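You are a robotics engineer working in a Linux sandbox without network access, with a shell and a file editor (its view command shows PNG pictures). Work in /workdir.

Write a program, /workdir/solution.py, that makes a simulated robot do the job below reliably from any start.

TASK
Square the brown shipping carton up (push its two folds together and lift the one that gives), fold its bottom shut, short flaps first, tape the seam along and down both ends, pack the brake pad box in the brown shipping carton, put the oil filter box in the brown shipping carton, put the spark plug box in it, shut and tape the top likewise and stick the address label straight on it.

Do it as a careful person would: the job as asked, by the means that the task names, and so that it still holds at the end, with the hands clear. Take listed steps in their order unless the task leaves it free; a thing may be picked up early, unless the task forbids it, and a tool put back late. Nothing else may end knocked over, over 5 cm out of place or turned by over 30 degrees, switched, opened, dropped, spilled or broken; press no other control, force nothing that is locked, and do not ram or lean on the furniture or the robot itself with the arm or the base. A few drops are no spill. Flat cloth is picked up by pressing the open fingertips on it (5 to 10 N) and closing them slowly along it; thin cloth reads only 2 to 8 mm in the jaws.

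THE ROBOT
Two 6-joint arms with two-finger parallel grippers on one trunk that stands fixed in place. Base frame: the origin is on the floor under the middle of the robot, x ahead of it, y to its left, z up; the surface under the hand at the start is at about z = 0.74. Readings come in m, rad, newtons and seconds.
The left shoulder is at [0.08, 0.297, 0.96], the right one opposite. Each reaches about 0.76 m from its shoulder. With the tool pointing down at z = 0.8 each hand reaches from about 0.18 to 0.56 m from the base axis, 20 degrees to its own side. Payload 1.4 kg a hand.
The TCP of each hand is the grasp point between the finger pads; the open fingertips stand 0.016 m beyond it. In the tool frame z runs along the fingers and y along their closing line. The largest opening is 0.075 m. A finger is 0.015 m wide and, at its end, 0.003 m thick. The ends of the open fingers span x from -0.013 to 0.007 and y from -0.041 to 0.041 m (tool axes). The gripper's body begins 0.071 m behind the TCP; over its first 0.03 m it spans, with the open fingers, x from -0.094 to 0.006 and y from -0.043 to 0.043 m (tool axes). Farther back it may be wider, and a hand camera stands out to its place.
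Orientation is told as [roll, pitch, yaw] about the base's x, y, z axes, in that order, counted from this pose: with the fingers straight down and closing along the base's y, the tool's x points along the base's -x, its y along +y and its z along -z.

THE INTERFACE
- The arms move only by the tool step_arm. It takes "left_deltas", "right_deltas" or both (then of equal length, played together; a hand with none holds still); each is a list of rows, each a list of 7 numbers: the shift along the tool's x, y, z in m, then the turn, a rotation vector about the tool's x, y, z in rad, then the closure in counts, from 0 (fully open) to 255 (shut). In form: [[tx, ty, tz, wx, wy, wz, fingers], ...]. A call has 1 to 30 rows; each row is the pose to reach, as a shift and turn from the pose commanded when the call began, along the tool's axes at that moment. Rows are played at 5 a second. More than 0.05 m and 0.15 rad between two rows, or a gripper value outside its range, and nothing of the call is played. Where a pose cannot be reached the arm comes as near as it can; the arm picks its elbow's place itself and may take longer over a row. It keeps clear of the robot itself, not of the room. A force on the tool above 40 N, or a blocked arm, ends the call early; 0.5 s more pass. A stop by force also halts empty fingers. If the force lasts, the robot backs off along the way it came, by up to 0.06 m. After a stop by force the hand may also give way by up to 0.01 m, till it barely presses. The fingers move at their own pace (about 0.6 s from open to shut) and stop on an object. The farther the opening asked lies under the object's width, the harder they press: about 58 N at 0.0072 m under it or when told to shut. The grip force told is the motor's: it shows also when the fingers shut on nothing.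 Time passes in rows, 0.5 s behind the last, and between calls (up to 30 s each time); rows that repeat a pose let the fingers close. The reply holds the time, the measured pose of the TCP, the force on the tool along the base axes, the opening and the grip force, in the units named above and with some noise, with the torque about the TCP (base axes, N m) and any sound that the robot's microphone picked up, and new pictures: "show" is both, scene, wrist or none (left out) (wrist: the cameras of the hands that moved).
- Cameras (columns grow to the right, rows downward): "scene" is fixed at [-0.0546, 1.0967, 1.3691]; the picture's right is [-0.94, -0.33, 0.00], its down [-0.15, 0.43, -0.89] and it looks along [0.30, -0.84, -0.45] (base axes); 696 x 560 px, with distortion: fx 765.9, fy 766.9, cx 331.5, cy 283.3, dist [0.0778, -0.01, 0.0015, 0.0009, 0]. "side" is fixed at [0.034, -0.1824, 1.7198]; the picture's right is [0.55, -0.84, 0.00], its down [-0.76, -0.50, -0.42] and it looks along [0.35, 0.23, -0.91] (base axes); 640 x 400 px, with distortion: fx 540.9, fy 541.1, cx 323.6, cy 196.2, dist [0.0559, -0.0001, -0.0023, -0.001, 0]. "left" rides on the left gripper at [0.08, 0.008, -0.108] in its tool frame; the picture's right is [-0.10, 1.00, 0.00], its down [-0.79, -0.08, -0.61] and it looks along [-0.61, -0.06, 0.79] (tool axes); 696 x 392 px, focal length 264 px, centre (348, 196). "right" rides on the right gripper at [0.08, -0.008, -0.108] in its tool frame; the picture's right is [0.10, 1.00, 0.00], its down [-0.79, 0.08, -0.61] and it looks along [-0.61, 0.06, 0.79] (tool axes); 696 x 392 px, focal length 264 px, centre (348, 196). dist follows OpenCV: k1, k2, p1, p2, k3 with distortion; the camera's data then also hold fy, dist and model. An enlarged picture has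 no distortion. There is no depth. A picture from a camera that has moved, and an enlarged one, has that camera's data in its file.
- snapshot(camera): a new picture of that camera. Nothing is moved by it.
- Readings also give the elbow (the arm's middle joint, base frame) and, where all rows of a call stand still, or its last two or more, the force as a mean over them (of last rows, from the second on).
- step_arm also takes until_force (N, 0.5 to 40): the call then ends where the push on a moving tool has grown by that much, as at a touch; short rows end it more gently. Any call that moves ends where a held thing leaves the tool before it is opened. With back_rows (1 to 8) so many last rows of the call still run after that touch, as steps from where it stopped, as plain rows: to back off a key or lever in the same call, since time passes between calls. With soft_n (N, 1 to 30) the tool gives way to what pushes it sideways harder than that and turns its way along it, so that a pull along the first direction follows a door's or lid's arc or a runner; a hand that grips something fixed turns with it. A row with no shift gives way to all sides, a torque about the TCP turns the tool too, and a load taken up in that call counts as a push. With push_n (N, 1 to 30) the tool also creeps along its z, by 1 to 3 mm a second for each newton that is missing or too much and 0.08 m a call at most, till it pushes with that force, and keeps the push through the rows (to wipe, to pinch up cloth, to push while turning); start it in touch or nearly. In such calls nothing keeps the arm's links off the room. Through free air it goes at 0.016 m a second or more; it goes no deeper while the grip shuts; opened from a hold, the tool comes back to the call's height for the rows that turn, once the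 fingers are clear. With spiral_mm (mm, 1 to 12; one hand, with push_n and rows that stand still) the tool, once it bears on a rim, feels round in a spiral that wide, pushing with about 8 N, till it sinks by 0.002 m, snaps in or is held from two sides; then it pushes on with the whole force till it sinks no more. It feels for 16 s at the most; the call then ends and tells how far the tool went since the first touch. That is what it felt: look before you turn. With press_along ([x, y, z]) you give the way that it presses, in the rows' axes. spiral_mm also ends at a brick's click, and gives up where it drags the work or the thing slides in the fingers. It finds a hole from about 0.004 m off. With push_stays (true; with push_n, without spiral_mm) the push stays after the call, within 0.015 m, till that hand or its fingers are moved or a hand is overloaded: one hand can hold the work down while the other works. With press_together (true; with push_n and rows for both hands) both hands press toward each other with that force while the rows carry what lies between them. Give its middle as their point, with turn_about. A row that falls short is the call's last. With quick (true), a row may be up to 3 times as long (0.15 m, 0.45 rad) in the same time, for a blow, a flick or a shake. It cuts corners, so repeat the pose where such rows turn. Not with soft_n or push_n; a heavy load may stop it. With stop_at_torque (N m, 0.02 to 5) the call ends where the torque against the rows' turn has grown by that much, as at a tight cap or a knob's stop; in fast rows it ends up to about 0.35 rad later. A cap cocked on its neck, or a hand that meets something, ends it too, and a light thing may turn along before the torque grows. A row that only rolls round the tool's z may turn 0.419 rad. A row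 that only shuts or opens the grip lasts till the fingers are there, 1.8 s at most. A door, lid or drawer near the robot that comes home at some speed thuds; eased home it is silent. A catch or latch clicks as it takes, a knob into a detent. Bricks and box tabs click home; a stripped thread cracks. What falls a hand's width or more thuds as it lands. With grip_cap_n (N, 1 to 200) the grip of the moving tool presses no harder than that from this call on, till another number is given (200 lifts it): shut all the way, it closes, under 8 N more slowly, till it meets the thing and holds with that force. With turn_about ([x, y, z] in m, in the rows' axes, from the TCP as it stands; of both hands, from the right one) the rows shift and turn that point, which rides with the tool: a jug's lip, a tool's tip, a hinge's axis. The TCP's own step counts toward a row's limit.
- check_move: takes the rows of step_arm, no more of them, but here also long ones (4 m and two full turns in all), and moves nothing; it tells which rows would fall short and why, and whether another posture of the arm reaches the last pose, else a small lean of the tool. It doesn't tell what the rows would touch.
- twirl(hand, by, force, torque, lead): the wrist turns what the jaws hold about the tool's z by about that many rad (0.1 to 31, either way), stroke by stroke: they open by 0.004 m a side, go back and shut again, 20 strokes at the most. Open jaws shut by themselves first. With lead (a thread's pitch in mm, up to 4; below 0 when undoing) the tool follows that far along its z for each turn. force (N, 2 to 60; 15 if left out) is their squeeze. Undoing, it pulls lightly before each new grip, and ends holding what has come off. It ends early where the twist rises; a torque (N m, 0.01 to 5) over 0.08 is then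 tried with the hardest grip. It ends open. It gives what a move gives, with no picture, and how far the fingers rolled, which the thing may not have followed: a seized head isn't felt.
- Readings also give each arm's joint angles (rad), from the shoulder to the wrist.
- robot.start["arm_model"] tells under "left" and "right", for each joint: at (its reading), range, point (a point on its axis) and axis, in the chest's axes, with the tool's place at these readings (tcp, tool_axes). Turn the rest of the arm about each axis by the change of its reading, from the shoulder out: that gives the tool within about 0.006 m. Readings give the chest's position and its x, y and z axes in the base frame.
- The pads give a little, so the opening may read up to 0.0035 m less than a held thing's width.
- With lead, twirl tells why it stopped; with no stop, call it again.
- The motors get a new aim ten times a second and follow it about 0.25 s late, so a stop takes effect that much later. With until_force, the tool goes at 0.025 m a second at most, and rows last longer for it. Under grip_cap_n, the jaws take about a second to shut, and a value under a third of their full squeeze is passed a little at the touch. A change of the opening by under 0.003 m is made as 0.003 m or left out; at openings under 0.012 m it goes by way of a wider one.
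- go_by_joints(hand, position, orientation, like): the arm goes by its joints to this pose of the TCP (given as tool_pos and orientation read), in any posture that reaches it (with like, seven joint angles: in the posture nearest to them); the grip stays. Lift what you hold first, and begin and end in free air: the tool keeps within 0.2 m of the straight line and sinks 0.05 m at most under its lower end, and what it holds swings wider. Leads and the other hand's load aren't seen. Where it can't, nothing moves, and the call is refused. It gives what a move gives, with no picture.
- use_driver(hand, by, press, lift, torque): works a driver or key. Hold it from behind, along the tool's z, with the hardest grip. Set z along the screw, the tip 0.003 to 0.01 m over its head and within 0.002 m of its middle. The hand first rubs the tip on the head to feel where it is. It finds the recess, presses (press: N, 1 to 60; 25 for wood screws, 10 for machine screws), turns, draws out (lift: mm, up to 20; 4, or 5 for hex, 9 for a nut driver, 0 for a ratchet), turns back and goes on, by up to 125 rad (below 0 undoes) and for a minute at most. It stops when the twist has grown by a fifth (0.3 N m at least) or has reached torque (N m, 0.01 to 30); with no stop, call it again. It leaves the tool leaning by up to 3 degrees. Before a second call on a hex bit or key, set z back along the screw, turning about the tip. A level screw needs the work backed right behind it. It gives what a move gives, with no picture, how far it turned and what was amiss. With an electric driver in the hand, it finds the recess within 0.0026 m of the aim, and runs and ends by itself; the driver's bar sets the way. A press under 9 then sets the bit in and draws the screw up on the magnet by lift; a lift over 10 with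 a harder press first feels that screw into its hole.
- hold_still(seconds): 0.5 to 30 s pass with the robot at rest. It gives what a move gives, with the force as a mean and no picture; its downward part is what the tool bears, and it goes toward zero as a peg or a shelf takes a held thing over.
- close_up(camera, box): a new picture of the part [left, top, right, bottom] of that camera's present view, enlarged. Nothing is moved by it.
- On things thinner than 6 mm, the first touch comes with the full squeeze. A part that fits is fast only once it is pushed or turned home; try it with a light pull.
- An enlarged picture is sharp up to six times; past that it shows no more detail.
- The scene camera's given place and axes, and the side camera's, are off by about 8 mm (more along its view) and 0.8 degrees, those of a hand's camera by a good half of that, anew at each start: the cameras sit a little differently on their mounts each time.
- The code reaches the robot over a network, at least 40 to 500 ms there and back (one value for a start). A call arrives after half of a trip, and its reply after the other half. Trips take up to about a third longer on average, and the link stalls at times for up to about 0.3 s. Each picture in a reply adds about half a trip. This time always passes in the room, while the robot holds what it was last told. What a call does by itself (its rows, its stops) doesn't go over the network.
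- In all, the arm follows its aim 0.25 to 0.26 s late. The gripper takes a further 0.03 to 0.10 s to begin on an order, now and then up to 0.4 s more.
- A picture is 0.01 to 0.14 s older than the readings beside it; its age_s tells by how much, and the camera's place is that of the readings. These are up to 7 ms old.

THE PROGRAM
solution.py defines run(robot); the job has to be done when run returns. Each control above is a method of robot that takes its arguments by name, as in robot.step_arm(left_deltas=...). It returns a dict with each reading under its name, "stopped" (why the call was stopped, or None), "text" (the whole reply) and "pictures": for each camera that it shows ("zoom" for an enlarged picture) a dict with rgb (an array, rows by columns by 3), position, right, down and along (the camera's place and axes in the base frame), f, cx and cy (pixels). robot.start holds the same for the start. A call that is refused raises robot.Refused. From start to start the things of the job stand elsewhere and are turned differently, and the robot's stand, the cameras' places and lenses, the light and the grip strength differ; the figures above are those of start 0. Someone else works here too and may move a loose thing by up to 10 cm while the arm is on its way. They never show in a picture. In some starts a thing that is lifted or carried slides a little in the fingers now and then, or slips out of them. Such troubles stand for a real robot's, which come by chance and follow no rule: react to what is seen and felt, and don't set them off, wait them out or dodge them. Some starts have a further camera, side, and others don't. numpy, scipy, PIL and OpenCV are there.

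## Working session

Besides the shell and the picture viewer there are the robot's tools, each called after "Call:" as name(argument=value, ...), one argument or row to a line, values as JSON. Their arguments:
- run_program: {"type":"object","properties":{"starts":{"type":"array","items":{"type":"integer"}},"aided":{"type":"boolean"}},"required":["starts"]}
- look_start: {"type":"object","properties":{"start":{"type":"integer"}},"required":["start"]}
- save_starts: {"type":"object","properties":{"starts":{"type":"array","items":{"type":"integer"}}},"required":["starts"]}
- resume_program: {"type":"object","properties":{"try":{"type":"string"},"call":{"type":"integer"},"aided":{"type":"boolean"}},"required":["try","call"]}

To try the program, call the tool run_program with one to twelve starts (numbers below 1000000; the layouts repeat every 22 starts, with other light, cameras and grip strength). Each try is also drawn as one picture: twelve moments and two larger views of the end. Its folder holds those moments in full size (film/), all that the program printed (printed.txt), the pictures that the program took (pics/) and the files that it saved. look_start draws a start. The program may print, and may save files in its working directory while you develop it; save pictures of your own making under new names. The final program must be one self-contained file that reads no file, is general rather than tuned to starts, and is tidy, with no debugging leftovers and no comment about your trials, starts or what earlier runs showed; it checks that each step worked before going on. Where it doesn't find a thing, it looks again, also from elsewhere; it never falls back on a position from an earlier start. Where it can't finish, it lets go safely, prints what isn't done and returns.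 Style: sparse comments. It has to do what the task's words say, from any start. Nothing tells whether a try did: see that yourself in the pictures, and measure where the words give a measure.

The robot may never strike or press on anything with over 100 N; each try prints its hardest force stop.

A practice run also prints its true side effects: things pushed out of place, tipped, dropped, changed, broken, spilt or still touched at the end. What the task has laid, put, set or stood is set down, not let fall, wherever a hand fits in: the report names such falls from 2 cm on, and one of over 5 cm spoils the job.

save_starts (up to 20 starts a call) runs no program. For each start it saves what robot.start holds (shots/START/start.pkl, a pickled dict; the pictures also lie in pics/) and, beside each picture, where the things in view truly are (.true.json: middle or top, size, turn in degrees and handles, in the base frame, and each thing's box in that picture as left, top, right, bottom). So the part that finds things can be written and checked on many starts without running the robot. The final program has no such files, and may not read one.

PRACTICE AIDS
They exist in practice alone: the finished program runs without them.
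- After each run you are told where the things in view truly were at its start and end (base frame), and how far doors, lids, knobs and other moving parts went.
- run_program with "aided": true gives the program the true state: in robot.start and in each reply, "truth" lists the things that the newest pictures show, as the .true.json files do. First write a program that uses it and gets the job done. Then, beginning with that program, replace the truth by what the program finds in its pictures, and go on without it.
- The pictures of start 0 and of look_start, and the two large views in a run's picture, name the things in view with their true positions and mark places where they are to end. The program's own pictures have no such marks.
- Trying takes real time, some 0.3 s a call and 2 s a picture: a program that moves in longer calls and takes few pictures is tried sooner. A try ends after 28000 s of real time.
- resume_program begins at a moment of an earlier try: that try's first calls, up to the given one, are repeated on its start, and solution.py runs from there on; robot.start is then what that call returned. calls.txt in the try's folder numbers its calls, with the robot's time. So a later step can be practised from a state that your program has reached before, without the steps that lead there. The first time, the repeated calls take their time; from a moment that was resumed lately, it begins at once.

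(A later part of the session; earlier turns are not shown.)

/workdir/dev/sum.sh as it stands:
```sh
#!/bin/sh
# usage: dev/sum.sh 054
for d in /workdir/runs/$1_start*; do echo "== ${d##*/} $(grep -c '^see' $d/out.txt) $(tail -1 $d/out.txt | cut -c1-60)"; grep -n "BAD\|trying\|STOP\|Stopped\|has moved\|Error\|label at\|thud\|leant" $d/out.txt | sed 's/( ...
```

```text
truly, parts that move: brown shipping carton back bottom flap turns from 90 (shut) to 0 (open) degrees: 0 at the start, 0 to 90.3 on the way, 90 at the end; brown shipping carton back wall turns from 90 (shut) to 0 (open) degrees: 178 at the start, 45 to 178 on the way, 92.3 at the end; brown shipping carton front bottom flap turns from 90 (shut) to 0 (open) degrees: 0 at the start, 0 to 90.3 on the way, 90 at the end; brown shipping carton back top flap turns from 90 (shut) to 0 (open) degrees: 0 at the start, -0.2 to 90.3 on the way, 90.3 at the end; brown shipping carton left bottom flap turns from 90 (shut) to 0 (open) degrees: 0 at the start, 0 to 153.1 on the way, 89.7 at the end; brown shipping carton left wall turns from 90 (shut) to 0 (open) degrees: 2 at the start, 2 to 135 on the way, 87.7 at the end; brown shipping carton front top flap turns from 90 (shut) to 0 (open) degrees: 0 at the start, -8.4 to 90.3 on the way, 90.2 at the end; brown shipping carton left top flap turns from 90 (shut) to 0 (open) degrees: 0 at the start, -41.2 to 146.2 on the way, 90 at the end
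[('32_stick', 844)] The carton is packed, taped and labelled.

start 4: the program ran to its end; ended at 1173 s after 836 calls; force stops 2, the hardest at 44 N; side effects: order label is still touched; order label does not stay where it was left; picture: runs/056_start4/film.png
truly, at the start (base frame, m): brown shipping carton middle [0.481, 0.116, 0.742], turned -101.0 degrees; brake pad box middle [0.375, 0.45, 0.754], turned 37.0 degrees; brown shipping carton inside top [0.437, 0.125, 0.818], turned -101.0 degrees; oil filter box middle [0.456, 0.333, 0.761], turned -177.0 degrees; spark plug box middle [0.308, 0.228, 0.752], turned -133.0 degrees; address label middle [0.419, -0.251, 0.815], turned -82.0 degrees; brown shipping carton back bottom flap middle [0.365, -0.014, 0.751], turned to 0.0 degrees (shut 90.0, open 0.0); brown shipping carton right bottom flap middle [0.363, -0.045, 0.744], turned to -0.0 degrees (shut 90.0, open 0.0); brown shipping carton back wall middle [0.453, -0.031, 0.751], turned to 178.0 degrees (shut 90.0, open 0.0); brown shipping carton front bottom flap middle [0.393, 0.133, 0.742], turned to 0.0 degrees (shut 90.0, open 0.0); brown shipping carton left bottom flap middle [0.403, 0.162, 0.748], turned to 0.0 degrees (shut 90.0, open 0.0); brown shipping carton left wall middle [0.486, 0.146, 0.748], turned to 2.0 degrees (shut 90.0, open 0.0); brown shipping carton back top flap middle [0.54, -0.048, 0.751], turned to 0.0 degrees (shut 90.0, open 0.0); label feeder middle [0.445, -0.248, 0.777], turned -82.0 degrees; brown shipping carton front top flap middle [0.568, 0.1, 0.742], turned to 0.0 degrees (shut 90.0, open 0.0); brown shipping carton left top flap middle [0.57, 0.13, 0.748], turned to 0.0 degrees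 (shut 90.0, open 0.0)
truly, at the end (base frame, m): brown shipping carton middle [0.466, 0.018, 0.792], turned -93.0 degrees; address label middle [0.262, -0.39, 0.965], turned 134.0 degrees; label feeder middle [0.445, -0.248, 0.777], turned -82.0 degrees; brown shipping carton left wall middle [0.394, 0.126, 0.792], turned to 87.7 degrees (shut 90.0, open 0.0); brown shipping carton left top flap middle [0.394, 0.087, 0.839], turned to 90.0 degrees (shut 90.0, open 0.0); red tape gun middle [0.535, -0.487, 0.769], turned 14.0 degrees; brown shipping carton back top flap middle [0.35, 0.018, 0.843], turned to 90.3 degrees (shut 90.0, open 0.0); brown shipping carton right wall middle [0.384, -0.088, 0.792], turned to 87.7 degrees (shut 90.0, open 0.0); brown shipping carton left bottom flap middle [0.394, 0.087, 0.745], turned to 89.7 degrees (shut 90.0, open 0.0); brown shipping carton right top flap middle [0.385, -0.05, 0.839], turned to 90.0 degrees (shut 90.0, open 0.0); brown shipping carton front top flap middle [0.428, 0.02, 0.843], turned to 90.2 degrees (shut 90.0, open 0.0); brown shipping carton back wall middle [0.312, 0.019, 0.792], turned to 92.3 degrees (shut 90.0, open 0.0); brown shipping carton front bottom flap middle [0.428, 0.02, 0.742], turned to 90.0 degrees (shut 90.0, open 0.0)
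truly, parts that move: brown shipping carton back bottom flap turns from 90 (shut) to 0 (open) degrees: 0 at the start, 0 to 90.3 on the way, 90 at the end; brown shipping carton right bottom flap turns from 90 (shut) to 0 (open) degrees: -0 at the start, -0 to 150.3 on the way, 89.7 at the end; brown shipping carton back wall turns from 90 (shut) to 0 (open) degrees: 178 at the start, 45 to 178 on the way, 92.3 at the end; brown shipping carton front bottom flap turns from 90 (shut) to 0 (open) degrees: 0 at the start, 0 to 90.3 on the way, 90 at the end; brown shipping carton left bottom flap turns from 90 (shut) to 0 (open) degrees: 0 at the start, 0 to 153.6 on the way, 89.7 at the end; brown shipping carton left wall turns from 90 (shut) to 0 (open) degrees: 2 at the start, 2 to 135 on the way, 87.7 at the end; brown shipping carton back top flap turns from 90 (shut) to 0 (open) degrees: 0 at the start, 0 to 90.3 on the way, 90.3 at the end; brown shipping carton front top flap turns from 90 (shut) to 0 (open) degrees: 0 at the start, -7.7 to 90.3 on the way, 90.2 at the end
[('32_move', 835)] MARK 32_move 835 t 1167.4

start 7: the program ran to its end; ended at 1432 s after 849 calls; force stops 0; side effects: none; picture: runs/056_start7/film.png
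truly, at the start (base frame, m): brown shipping carton middle [0.399, 0.037, 0.742], turned -96.0 degrees; brake pad box middle [0.581, 0.139, 0.754], turned 126.0 degrees; brown shipping carton inside top [0.355, 0.041, 0.818], turned -96.0 degrees; oil filter box middle [0.457, 0.212, 0.761], turned 88.0 degrees; spark plug box middle [0.576, 0.301, 0.752], turned -115.0 degrees; address label middle [0.486, -0.368, 0.815], turned -84.0 degrees; brown shipping carton back bottom flap middle [0.295, -0.103, 0.751], turned to 0.0 degrees (shut 90.0, open 0.0); brown shipping carton back wall middle [0.384, -0.112, 0.751], turned to 178.0 degrees (shut 90.0, open 0.0); brown shipping carton back top flap middle [0.472, -0.122, 0.751], turned to 0.0 degrees (shut 90.0, open 0.0); brown shipping carton front bottom flap middle [0.311, 0.046, 0.742], turned to 0.0 degrees (shut 90.0, open 0.0); brown shipping carton left bottom flap middle [0.318, 0.076, 0.748], turned to 0.0 degrees (shut 90.0, open 0.0); brown shipping carton left wall middle [0.402, 0.067, 0.748], turned to 2.0 degrees (shut 90.0, open 0.0); brown shipping carton front top flap middle [0.488, 0.028, 0.742], turned to 0.0 degrees (shut 90.0, open 0.0); brown shipping carton left top flap middle [0.487, 0.058, 0.748], turned to 0.0 degrees (shut 90.0, open 0.0); label feeder middle [0.512, -0.366, 0.777], turned -84.0 degrees
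truly, at the end (base frame, m): brown shipping carton middle [0.487, 0.017, 0.792], turned -93.0 degrees; address label middle [0.38, 0.022, 0.845], turned -3.0 degrees; label feeder middle [0.512, -0.366, 0.777], turned -84.0 degrees; red tape gun middle [0.454, -0.552, 0.769], turned -23.0 degrees; brown shipping carton left wall middle [0.415, 0.124, 0.792], turned to 87.4 degrees (shut 90.0, open 0.0); brown shipping carton left top flap middle [0.415, 0.086, 0.839], turned to 90.0 degrees (shut 90.0, open 0.0); brown shipping carton back top flap middle [0.372, 0.016, 0.843], turned to 90.3 degrees (shut 90.0, open 0.0); brown shipping carton right wall middle [0.406, -0.089, 0.792], turned to 87.4 degrees (shut 90.0, open 0.0); brown shipping carton right top flap middle [0.406, -0.051, 0.839], turned to 90.0 degrees (shut 90.0, open 0.0); brown shipping carton back wall middle [0.334, 0.018, 0.792], turned to 92.6 degrees (shut 90.0, open 0.0); brown shipping carton front top flap middle [0.449, 0.019, 0.843], turned to 90.2 degrees (shut 90.0, open 0.0)
truly, parts that move: brown shipping carton back bottom flap turns from 90 (shut) to 0 (open) degrees: 0 at the start, 0 to 90.3 on the way, 90 at the end; brown shipping carton back wall turns from 90 (shut) to 0 (open) degrees: 178 at the start, 45 to 178 on the way, 92.6 at the end; brown shipping carton back top flap turns from 90 (shut) to 0 (open) degrees: 0 at the start, -0.4 to 90.3 on the way, 90.3 at the end; brown shipping carton front bottom flap turns from 90 (shut) to 0 (open) degrees: 0 at the start, 0 to 90.3 on the way, 90 at the end; brown shipping carton left bottom flap turns from 90 (shut) to 0 (open) degrees: 0 at the start, 0 to 152.8 on the way, 89.7 at the end; brown shipping carton left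 wall turns from 90 (shut) to 0 (open) degrees: 2 at the start, 2 to 135 on the way, 87.4 at the end; brown shipping carton front top flap turns from 90 (shut) to 0 (open) degrees: 0 at the start, -6.3 to 90.3 on the way, 90.2 at the end; brown shipping carton left top flap turns from 90 (shut) to 0 (open) degrees: 0 at the start, -46.4 to 146.3 on the way, 90 at the end
[('32_stick', 849)] The carton is packed, taped and labelled.

start 8: the program ran to its end; ended at 1098 s after 803 calls; force stops 0; side effects: none; picture: runs/056_start8/film.png
truly, at the start (base frame, m): brown shipping carton middle [0.312, 0.014, 0.742], turned -76.0 degrees; brake pad box middle [0.491, 0.175, 0.754], turned 17.0 degrees; brown shipping carton inside top [0.269, 0.003, 0.818], turned -76.0 degrees; oil filter box middle [0.344, 0.378, 0.761], turned 48.0 degrees; spark plug box middle [0.307, 0.24, 0.752], turned -163.0 degrees; address label middle [0.457, -0.355, 0.815], turned -79.0 degrees; brown shipping carton front bottom flap middle [0.226, -0.008, 0.742], turned to 0.0 degrees (shut 90.0, open 0.0); brown shipping carton left bottom flap middle [0.222, 0.022, 0.748], turned to 0.0 degrees (shut 90.0, open 0.0); brown shipping carton left wall middle [0.304, 0.043, 0.748], turned to 2.0 degrees (shut 90.0, open 0.0); brown shipping carton back bottom flap middle [0.263, -0.153, 0.751], turned to 0.0 degrees (shut 90.0, open 0.0); brown shipping carton back wall middle [0.349, -0.131, 0.751], turned to 178.0 degrees (shut 90.0, open 0.0); brown shipping carton left top flap middle [0.387, 0.064, 0.748], turned to 0.0 degrees (shut 90.0, open 0.0); brown shipping carton front top flap middle [0.398, 0.036, 0.742], turned to 0.0 degrees (shut 90.0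, open 0.0); brown shipping carton back top flap middle [0.435, -0.109, 0.751], turned to 0.0 degrees (shut 90.0, open 0.0); brown shipping carton right top flap middle [0.439, -0.139, 0.744], turned to -0.0 degrees (shut 90.0, open 0.0); label feeder middle [0.482, -0.35, 0.777], turned -79.0 degrees
truly, at the end (base frame, m): brown shipping carton middle [0.465, 0.021, 0.792], turned -91.0 degrees; address label middle [0.359, 0.026, 0.845], turned -1.0 degrees; label feeder middle [0.482, -0.35, 0.777], turned -79.0 degrees; brown shipping carton left wall middle [0.39, 0.127, 0.792], turned to 87.6 degrees (shut 90.0, open 0.0); brown shipping carton left top flap middle [0.391, 0.088, 0.839], turned to 90.0 degrees (shut 90.0, open 0.0); red tape gun middle [0.524, -0.527, 0.769], turned 14.0 degrees; brown shipping carton back top flap middle [0.349, 0.018, 0.843], turned to 90.3 degrees (shut 90.0, open 0.0); brown shipping carton left bottom flap middle [0.391, 0.088, 0.745], turned to 89.7 degrees (shut 90.0, open 0.0); brown shipping carton right wall middle [0.385, -0.087, 0.792], turned to 87.6 degrees (shut 90.0, open 0.0); brown shipping carton right top flap middle [0.385, -0.049, 0.839], turned to 90.0 degrees (shut 90.0, open 0.0); brown shipping carton front top flap middle [0.427, 0.022, 0.843], turned to 90.2 degrees (shut 90.0, open 0.0); brown shipping carton back wall middle [0.311, 0.019, 0.792], turned to 92.4 degrees (shut 90.0, open 0.0); brown shipping carton back bottom flap middle [0.349, 0.018, 0.742], turned to 90.0 degrees (shut 90.0, open 0.0); brown shipping carton front bottom flap middle [0.427, 0.022, 0.742], turned to 90.0 degrees (shut 90.0, open 0.0)
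truly, parts that move: brown shipping carton front bottom flap turns from 90 (shut) to 0 (open) degrees: 0 at the start, 0 to 90.3 on the way, 90 at the end; brown shipping carton left bottom flap turns from 90 (shut) to 0 (open) degrees: 0 at the start, 0 to 154.6 on the way, 89.7 at the end; brown shipping carton left wall turns from 90 (shut) to 0 (open) degrees: 2 at the start, 2 to 135 on the way, 87.6 at the end; brown shipping carton back bottom flap turns from 90 (shut) to 0 (open) degrees: 0 at the start, 0 to 90.3 on the way, 90 at the end; brown shipping carton back wall turns from 90 (shut) to 0 (open) degrees: 178 at the start, 45 to 178 on the way, 92.4 at the end; brown shipping carton left top flap turns from 90 (shut) to 0 (open) degrees: 0 at the start, -45.7 to 146.3 on the way, 90 at the end; brown shipping carton front top flap turns from 90 (shut) to 0 (open) degrees: 0 at the start, -8.9 to 90.3 on the way, 90.2 at the end; brown shipping carton back top flap turns from 90 (shut) to 0 (open) degrees: 0 at the start, -1 to 90.3 on the way, 90.3 at the end
[('32_stick', 803)] The carton is packed, taped and labelled.

start 9: the program ran to its end; ended at 1207 s after 839 calls; force stops 0; side effects: none; picture: runs/056_start9/film.png
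truly, at the start (base frame, m): brown shipping carton middle [0.376, -0.032, 0.742], turned -92.0 degrees; brake pad box middle [0.375, 0.159, 0.754], turned 140.0 degrees; brown shipping carton inside top [0.332, -0.031, 0.818], turned -92.0 degrees; oil filter box middle [0.536, 0.102, 0.761], turned 113.0 degrees; spark plug box middle [0.498, 0.316, 0.752], turned 149.0 degrees; address label middle [0.501, -0.386, 0.815], turned -91.0 degrees; brown shipping carton left wall middle [0.377, -0.002, 0.748], turned to 2.0 degrees (shut 90.0, open 0.0); brown shipping carton left bottom flap middle [0.293, 0.001, 0.748], turned to 0.0 degrees (shut 90.0, open 0.0); brown shipping carton left top flap middle [0.462, -0.005, 0.748], turned to 0.0 degrees (shut 90.0, open 0.0); brown shipping carton front bottom flap middle [0.288, -0.029, 0.742], turned to 0.0 degrees (shut 90.0, open 0.0); red tape gun middle [0.447, -0.532, 0.769], turned 1.0 degrees; brown shipping carton front top flap middle [0.465, -0.035, 0.742], turned to 0.0 degrees (shut 90.0, open 0.0); label feeder middle [0.527, -0.387, 0.777], turned -91.0 degrees; brown shipping carton right bottom flap middle [0.285, -0.209, 0.744], turned to -0.0 degrees (shut 90.0, open 0.0); brown shipping carton right wall middle [0.37, -0.212, 0.744], turned to 2.0 degrees (shut 90.0, open 0.0); brown shipping carton back bottom flap middle [0.282, -0.179, 0.751], turned to 0.0 degrees (shut 90.0, open 0.0)
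truly, at the end (base frame, m): brown shipping carton middle [0.468, 0.018, 0.792], turned -93.0 degrees; address label middle [0.359, 0.023, 0.845], turned -2.0 degrees; red tape gun middle [0.444, -0.532, 0.769], turned 0.0 degrees; label feeder middle [0.527, -0.387, 0.777], turned -91.0 degrees; brown shipping carton left wall middle [0.396, 0.125, 0.792], turned to 87.6 degrees (shut 90.0, open 0.0); brown shipping carton left top flap middle [0.396, 0.087, 0.839], turned to 89.9 degrees (shut 90.0, open 0.0); brown shipping carton right wall middle [0.386, -0.088, 0.792], turned to 87.6 degrees (shut 90.0, open 0.0); brown shipping carton back top flap middle [0.352, 0.017, 0.843], turned to 90.3 degrees (shut 90.0, open 0.0); brown shipping carton right top flap middle [0.386, -0.05, 0.839], turned to 90.0 degrees (shut 90.0, open 0.0); brown shipping carton front top flap middle [0.43, 0.02, 0.843], turned to 90.2 degrees (shut 90.0, open 0.0); brown shipping carton back wall middle [0.314, 0.019, 0.792], turned to 92.4 degrees (shut 90.0, open 0.0)
truly, parts that move: brown shipping carton left wall turns from 90 (shut) to 0 (open) degrees: 2 at the start, 2 to 135 on the way, 87.6 at the end; brown shipping carton left bottom flap turns from 90 (shut) to 0 (open) degrees: 0 at the start, 0 to 153.7 on the way, 89.7 at the end; brown shipping carton left top flap turns from 90 (shut) to 0 (open) degrees: 0 at the start, -53.6 to 146.2 on the way, 89.9 at the end; brown shipping carton front bottom flap turns from 90 (shut) to 0 (open) degrees: 0 at the start, 0 to 90.3 on the way, 90 at the end; brown shipping carton front top flap turns from 90 (shut) to 0 (open) degrees: 0 at the start, -7.7 to 90.3 on the way, 90.2 at the end; brown shipping carton right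 bottom flap turns from 90 (shut) to 0 (open) degrees: -0 at the start, -0 to 154.4 on the way, 89.7 at the end; brown shipping carton right wall turns from 90 (shut) to 0 (open) degrees: 2 at the start, 2 to 135 on the way, 87.6 at the end; brown shipping carton back bottom flap turns from 90 (shut) to 0 (open) degrees: 0 at the start, 0 to 90.3 on the way, 90 at the end
[('32_stick', 839)] The carton is packed, taped and labelled.

start 10: the program ran to its end; ended at 1238 s after 902 calls; force stops 0; side effects: none; picture: runs/056_start10/film.png
truly, at the start (base frame, m): brake pad box middle [0.477, 0.188, 0.754], turned 87.0 degrees; brown shipping carton inside top [0.434, -0.054, 0.818], turned -106.0 degrees; oil filter box middle [0.3, 0.135, 0.761], turned 54.0 degrees; spark plug box middle [0.392, 0.135, 0.752], turned 65.0 degrees; address label middle [0.47, -0.42, 0.815], turned -108.0 degrees; brown shipping carton back bottom flap middle [0.351, -0.186, 0.751], turned to 0.0 degrees (shut 90.0, open 0.0); brown shipping carton right bottom flap middle [0.346, -0.216, 0.744], turned to -0.0 degrees (shut 90.0, open 0.0); brown shipping carton back wall middle [0.436, -0.21, 0.751], turned to 178.0 degrees (shut 90.0, open 0.0); brown shipping carton right wall middle [0.428, -0.24, 0.744], turned to 2.0 degrees (shut 90.0, open 0.0); brown shipping carton front bottom flap middle [0.392, -0.042, 0.742], turned to 0.0 degrees (shut 90.0, open 0.0); brown shipping carton left bottom flap middle [0.404, -0.014, 0.748], turned to 0.0 degrees (shut 90.0, open 0.0); brown shipping carton back top flap middle [0.522, -0.235, 0.751], turned to 0.0 degrees (shut 90.0, open 0.0); brown shipping carton right top flap middle [0.51, -0.263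, 0.744], turned to -0.0 degrees (shut 90.0, open 0.0); brown shipping carton left wall middle [0.485, -0.037, 0.748], turned to 2.0 degrees (shut 90.0, open 0.0); brown shipping carton front top flap middle [0.563, -0.09, 0.742], turned to 0.0 degrees (shut 90.0, open 0.0); brown shipping carton left top flap middle [0.567, -0.06, 0.748], turned to 0.0 degrees (shut 90.0, open 0.0)
truly, at the end (base frame, m): brown shipping carton middle [0.468, 0.018, 0.792], turned -92.0 degrees; address label middle [0.363, 0.024, 0.845], turned -2.0 degrees; label feeder middle [0.494, -0.428, 0.777], turned -108.0 degrees; brown shipping carton left wall middle [0.395, 0.124, 0.792], turned to 87.4 degrees (shut 90.0, open 0.0); brown shipping carton left top flap middle [0.395, 0.086, 0.839], turned to 89.9 degrees (shut 90.0, open 0.0); brown shipping carton back top flap middle [0.352, 0.016, 0.843], turned to 90.2 degrees (shut 90.0, open 0.0); red tape gun middle [0.477, -0.627, 0.769], turned -10.0 degrees; brown shipping carton right wall middle [0.387, -0.089, 0.792], turned to 87.4 degrees (shut 90.0, open 0.0); brown shipping carton right top flap middle [0.387, -0.051, 0.839], turned to 90.2 degrees (shut 90.0, open 0.0); brown shipping carton front top flap middle [0.43, 0.02, 0.843], turned to 90.2 degrees (shut 90.0, open 0.0); brown shipping carton back wall middle [0.314, 0.017, 0.792], turned to 92.6 degrees (shut 90.0, open 0.0); brown shipping carton back bottom flap middle [0.352, 0.016, 0.742], turned to 90.0 degrees (shut 90.0, open 0.0); brown shipping carton right bottom flap middle [0.387, -0.051, 0.745], turned to 89.7 degrees (shut 90.0, open 0.0); brown shipping carton front bottom flap middle [0.43, 0.02, 0.742], turned to 90.0 degrees (shut 90.0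, open 0.0)
truly, parts that move: brown shipping carton back bottom flap turns from 90 (shut) to 0 (open) degrees: 0 at the start, 0 to 90.3 on the way, 90 at the end; brown shipping carton right bottom flap turns from 90 (shut) to 0 (open) degrees: -0 at the start, -0 to 150.2 on the way, 89.7 at the end; brown shipping carton back wall turns from 90 (shut) to 0 (open) degrees: 178 at the start, 45 to 178 on the way, 92.6 at the end; brown shipping carton right wall turns from 90 (shut) to 0 (open) degrees: 2 at the start, 2 to 135 on the way, 87.4 at the end; brown shipping carton front bottom flap turns from 90 (shut) to 0 (open) degrees: 0 at the start, 0 to 90.3 on the way, 90 at the end; brown shipping carton left bottom flap turns from 90 (shut) to 0 (open) degrees: 0 at the start, 0 to 151.5 on the way, 89.7 at the end; brown shipping carton back top flap turns from 90 (shut) to 0 (open) degrees: 0 at the start, -0.4 to 90.3 on the way, 90.2 at the end; brown shipping carton right top flap turns from 90 (shut) to 0 (open) degrees: -0 at the start, -46.5 to 151.1 on the way, 90.2 at the end
[('32_stick', 902)] The carton is packed, taped and labelled.

start 11: the program ran to its end; ended at 1284 s after 920 calls; force stops 0; side effects: none; picture: runs/056_start11/film.png
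truly, at the start (base frame, m): brown shipping carton middle [0.522, -0.08, 0.742], turned -90.0 degrees; brake pad box middle [0.494, 0.118, 0.754], turned -90.0 degrees; brown shipping carton inside top [0.478, -0.08, 0.818], turned -90.0 degrees; oil filter box middle [0.705, 0.173, 0.761], turned -176.0 degrees; spark plug box middle [0.573, 0.159, 0.752], turned -102.0 degrees; address label middle [0.638, -0.426, 0.815], turned -94.0 degrees; brown shipping carton front bottom flap middle [0.434, -0.08, 0.742], turned to 0.0 degrees (shut 90.0, open 0.0); brown shipping carton back bottom flap middle [0.432, -0.23, 0.751], turned to 0.0 degrees (shut 90.0, open 0.0); brown shipping carton left bottom flap middle [0.438, -0.05, 0.748], turned to 0.0 degrees (shut 90.0, open 0.0); brown shipping carton right bottom flap middle [0.436, -0.26, 0.744], turned to -0.0 degrees (shut 90.0, open 0.0); brown shipping carton back wall middle [0.521, -0.23, 0.751], turned to 178.0 degrees (shut 90.0, open 0.0); brown shipping carton left wall middle [0.523, -0.05, 0.748], turned to 2.0 degrees (shut 90.0, open 0.0); brown shipping carton right wall middle [0.521, -0.261, 0.744], turned to 2.0 degrees (shut 90.0, open 0.0); brown shipping carton left top flap middle [0.608, -0.051, 0.748], turned to 0.0 degrees (shut 90.0, open 0.0); brown shipping carton front top flap middle [0.611, -0.081, 0.742], turned to 0.0 degrees (shut 90.0, open 0.0); brown shipping carton back top flap middle [0.61, -0.231, 0.751], turned to 0.0 degrees (shut 90.0, open 0.0)
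truly, at the end (base frame, m): brown shipping carton middle [0.505, 0.041, 0.792], turned -91.0 degrees; address label middle [0.397, 0.044, 0.845], turned 0.0 degrees; brown shipping carton left wall middle [0.429, 0.146, 0.792], turned to 87.6 degrees (shut 90.0, open 0.0); brown shipping carton left top flap middle [0.43, 0.108, 0.839], turned to 89.9 degrees (shut 90.0, open 0.0); brown shipping carton back top flap middle [0.389, 0.037, 0.843], turned to 90.3 degrees (shut 90.0, open 0.0); brown shipping carton back wall middle [0.351, 0.037, 0.792], turned to 92.4 degrees (shut 90.0, open 0.0); brown shipping carton front top flap middle [0.467, 0.042, 0.843], turned to 90.2 degrees (shut 90.0, open 0.0); brown shipping carton right wall middle [0.426, -0.068, 0.792], turned to 87.6 degrees (shut 90.0, open 0.0); brown shipping carton back bottom flap middle [0.389, 0.037, 0.742], turned to 90.0 degrees (shut 90.0, open 0.0); brown shipping carton right top flap middle [0.426, -0.03, 0.839], turned to 89.9 degrees (shut 90.0, open 0.0); label feeder middle [0.664, -0.428, 0.777], turned -94.0 degrees
truly, parts that move: brown shipping carton front bottom flap turns from 90 (shut) to 0 (open) degrees: 0 at the start, 0 to 90.4 on the way, 90 at the end; brown shipping carton back bottom flap turns from 90 (shut) to 0 (open) degrees: 0 at the start, 0 to 90.3 on the way, 90 at the end; brown shipping carton left bottom flap turns from 90 (shut) to 0 (open) degrees: 0 at the start, 0 to 158.4 on the way, 89.7 at the end; brown shipping carton right bottom flap turns from 90 (shut) to 0 (open) degrees: -0 at the start, -0.1 to 148.3 on the way, 89.7 at the end; brown shipping carton back wall turns from 90 (shut) to 0 (open) degrees: 178 at the start, 45 to 178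 on the way, 92.4 at the end; brown shipping carton left wall turns from 90 (shut) to 0 (open) degrees: 2 at the start, 2 to 135 on the way, 87.6 at the end; brown shipping carton right wall turns from 90 (shut) to 0 (open) degrees: 2 at the start, 2 to 135 on the way, 87.6 at the end; brown shipping carton left top flap turns from 90 (shut) to 0 (open) degrees: 0 at the start, -52.2 to 146.2 on the way, 89.9 at the end
[('33_stick', 920)] The carton is packed, taped and labelled.
```

```bash
cd /workdir; sh dev/sum.sh 056 | cut -c1-120 | awk '!s[substr($0,index($0,":"))]++'
```

```text
== 056_start0 84 The carton is packed, taped and labelled.
24:  STOP 65 stopped in row 7 (left hand): the held thing left the tool; the commanded pose is now the 
25:trying to bring the goods to hand: stopped in row 7 (left hand): the held thing left the tool; the commanded pose is 
61:  STOP 224 stopped in row 5 (right hand): the force on the tool passed its limit at 40 N (the reading
62:trying to square the carton: stopped in row 5 (right hand): the force on the tool passed its limit at 40 N 
68:the carton has moved
370:trying to stick the label on: the label is still on the feeder
374:BAD 87 #927 feeder 0.44 15 -3 -1 1s
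375:the feeder has moved
378:BAD 88 #934 feeder 0.45 15 -3 1 1s
386:BAD 91 #976 feeder 0.38 15 -3 1 1s
391:label at [-0.0273  0.01    0.    ] [0.111 0.072] 0.0
== 056_start1 28 MARK 07_move 281 t 365.4
59:trying to square the carton: the left hand does not get down to the table
73:Stopped: could not square the carton. Not done: square the carton, turn its bottom up, fold the bottom shut, tape the
== 056_start10 74 The carton is packed, taped and labelled.
30:the oil filter box has moved
233:  STOP 577 stopped in row 6 (left hand): the arm was blocked (hand on something outside); the command
234:trying to fold the short flaps: stopped in row 6 (left hand): the arm was blocked (hand on something outside); the c
235:BAD 54 #585 carton 0.77 0 1 0 0 0 1 0 13 2 0 0 0 0 2s
236:BAD 55 #591 carton 0.71 0 0 0 0 0 1 0 15 0 0 0 0 0 2s
237:  STOP 593 stopped in row 8 (left hand): the arm was blocked (hand on something outside); the command
238:trying to fold the short flaps: stopped in row 8 (left hand): the arm was blocked (hand on something outside); the c
239:BAD 56 #601 carton 0.76 0 1 0 0 0 1 0 11 -3 0 0 0 0 2s
240:BAD 57 #608 carton 0.73 -1 0 0 0 0 1 0 11 -3 0 0 0 0 2s
241:  STOP 610 stopped in row 9 (left hand): the arm was blocked (hand on something outside); the command
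242:trying to fold the short flaps: stopped in row 9 (left hand): the arm was blocked (hand on something outside); the c
243:BAD 58 #618 carton 0.70 1 2 0 0 0 1 0 8 -6 0 0 0 0 2s
244:BAD 59 #624 carton 0.70 1 1 -1 0 0 1 0 7 -4 0 0 0 0 2s
370:label at [-0.0304  0.0037  0.    ] [0.111 0.072] 0.0
== 056_start11 77 The carton is packed, taped and labelled.
24:  STOP 62 stopped in row 12 (left hand): the held thing left the tool; the commanded pose is now the
25:trying to bring the goods to hand: stopped in row 12 (left hand): the held thing left the tool; the commanded pose is
28:BAD 6 #79 brake pad box 0.37 126 -247 -1 1s
32:BAD 8 #90 oil filter box 0.39 0 0 -2 1s
34:  STOP 104 stopped in row 11 (left hand): the held thing left the tool; the commanded pose is now the
35:trying to bring the goods to hand: stopped in row 11 (left hand): the held thing left the tool; the commanded pose is
41:BAD 12 #132 spark plug box 0.76 -9 0 0 1s
42:the spark plug box has moved
49:BAD 14 #146 spark plug box 0.77 -11 3 0 2s
57:BAD 16 #162 spark plug box 0.75 -7 -3 0 1s
241:  msg 565 the left forearm leant on something, up to 5 N
242:  msg 566 the left forearm leant on something, up to 4 N
393:label at [-0.0332  0.0038  0.    ] [0.111 0.072] 0.0
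== 056_start14 75 The carton is packed, taped and labelled.
323:  msg 751 the left forearm leant on something, up to 5 N
362:label at [-0.0243  0.0085  0.    ] [0.111 0.072] 0.0
== 056_start20 73 The carton is packed, taped and labelled.
86:BAD 24 #253 carton 0.55 6 -1 0 3 0 -1 0 0 0 0 0 -1 0 2s
166:BAD 37 #405 carton 0.41 7 0 0 -1 0 -1 0 0 0 0 0 -2 0 6s
244:BAD 57 #604 carton 0.48 9 -1 0 -1 0 1 0 0 0 0 0 0 0 3s
360:label at [-0.0302  0.0023  0.    ] [0.114 0.072] 0.0
== 056_start3 75 The carton is packed, taped and labelled.
356:label at [-0.0303  0.0039  0.    ] [0.111 0.075] 0.0
== 056_start4 67 MARK 32_move 835 t 1167.4
47:  STOP 150 stopped in row 5 (right hand): the force on the tool passed its limit at 40 N (the reading
82:BAD 20 #219 carton 0.69 -1 -1 1 -1 0 0 0 0 0 0 0 4 10 2s
87:BAD 21 #226 carton 0.89 0 0 0 1 0 -1 0 0 0 0 -1 4 10 2s
96:BAD 22 #244 carton 0.90 -1 1 0 1 0 -1 -2 0 0 -1 0 4 9 2s
101:BAD 23 #251 carton 0.88 0 0 0 1 0 -1 -2 0 0 0 0 4 9 5s
110:BAD 24 #268 carton 0.73 0 -1 0 1 0 -1 -2 0 0 0 0 4 8 2s
114:BAD 26 #284 carton 0.79 0 0 0 1 0 -1 0 0 0 0 0 4 8 2s
339:  STOP 771 stopped in row 2 (right hand): the force on the tool passed its limit at 44 N (the reading
340:trying to stick the label on: stopped in row 2 (right hand): the force on the tool passed its limit at 44 N 
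344:BAD 74 #786 feeder 0.11 1 2 0 1s
345:BAD 75 #791 feeder 0.29 1 2 0 1s
346:BAD 76 #796 feeder 0.39 1 2 0 1s
347:trying to stick the label on: the feeder is not to be seen
351:BAD 78 #809 feeder 0.32 1 2 0 1s
352:BAD 79 #814 feeder 0.26 1 2 0 1s
353:BAD 80 #819 feeder 0.15 1 2 0 1s
357:Stopped: could not stick the label on. Not done: stick the label on.
== 056_start6 26 MARK 01_move 301 t 407.9
24:  STOP 66 stopped in row 3 (left hand): the held thing left the tool; the commanded pose is now the 
25:trying to bring the goods to hand: stopped in row 3 (left hand): the held thing left the tool; the commanded pose is 
38:trying to bring the goods to hand: the jaws missed the oil filter box
42:BAD 12 #136 oil filter box 0.39 2 4 0 1s
48:BAD 15 #158 oil filter box 0.39 5 0 1 1s
54:BAD 18 #181 oil filter box 0.39 3 -1 0 1s
60:BAD 21 #204 oil filter box 0.40 0 7 0 1s
65:BAD 23 #224 oil filter box 0.39 4 7 1 1s
71:BAD 26 #246 oil filter box 0.38 2 0 0 1s
75:Stopped: could not bring the goods to hand. Not done: find the things and make room, square the carton, turn its bott
77:BAD 29 #274 oil filter box 0.37 2 -1 0 1s
80:BAD 30 #279 oil filter box 0.45 -2 10 0 1s
== 056_start7 75 The carton is packed, taped and labelled.
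28:the brake pad box has moved
355:label at [-0.0324  0.0042  0.    ] [0.111 0.075] 0.0
== 056_start8 70 The carton is packed, taped and labelled.
345:label at [-0.0304  0.0064  0.    ] [0.072 0.114] 0.0
== 056_start9 71 The carton is packed, taped and labelled.
343:label at [-0.0335  0.0029  0.    ] [0.114 0.075] 0.0
```

```bash
cd /workdir && wc -l src/*.py && cat dev/o.sh dev/sum.sh dev/b.sh
```

```text
   128 src/a_geom.py
   219 src/b_arm.py
   296 src/c_motion.py
   104 src/d_things.py
   315 src/e_vision.py
    61 src/f_models.py
   235 src/g_eyes.py
   148 src/h_move.py
   191 src/i_fold.py
   175 src/j_tape.py
   105 src/k_pack.py
    88 src/l_label.py
   245 src/y_job.py
     4 src/z_run.py
  2314 total
#!/bin/sh
# usage: dev/o.sh 054_start2 10,20
sed -n "$2p" /workdir/runs/$1/out.txt | sed 's/ tilt=-\?0 / /; s/  */ /g; s/np.float64//g' | cut -c1-${3:-180}
#!/bin/sh
# usage: dev/sum.sh 054
for d in /workdir/runs/$1_start*; do echo "== ${d##*/} $(grep -c '^see' $d/out.txt) $(tail -1 $d/out.txt | cut -c1-60)"; grep -n "BAD\|trying\|STOP\|Stopped\|has moved\|Error\|label at\|thud\|leant" $d/out.txt | sed 's/(the readings.*//' | cut -c1-130; done
#!/bin/sh
# usage: dev/b.sh experiment.py [state.pkl]
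cd /workdir
cat src/[a-y]_*.py dev/hooks.py > solution.py
if [ -n "$2" ]; then python3 -c "import sys,zlib,base64;print('STATE=%r'%base64.b64encode(zlib.compress(open('$2','rb').read())).decode())" >> solution.py; fi
cat $1 >> solution.py
python3 -c "import solution"
```

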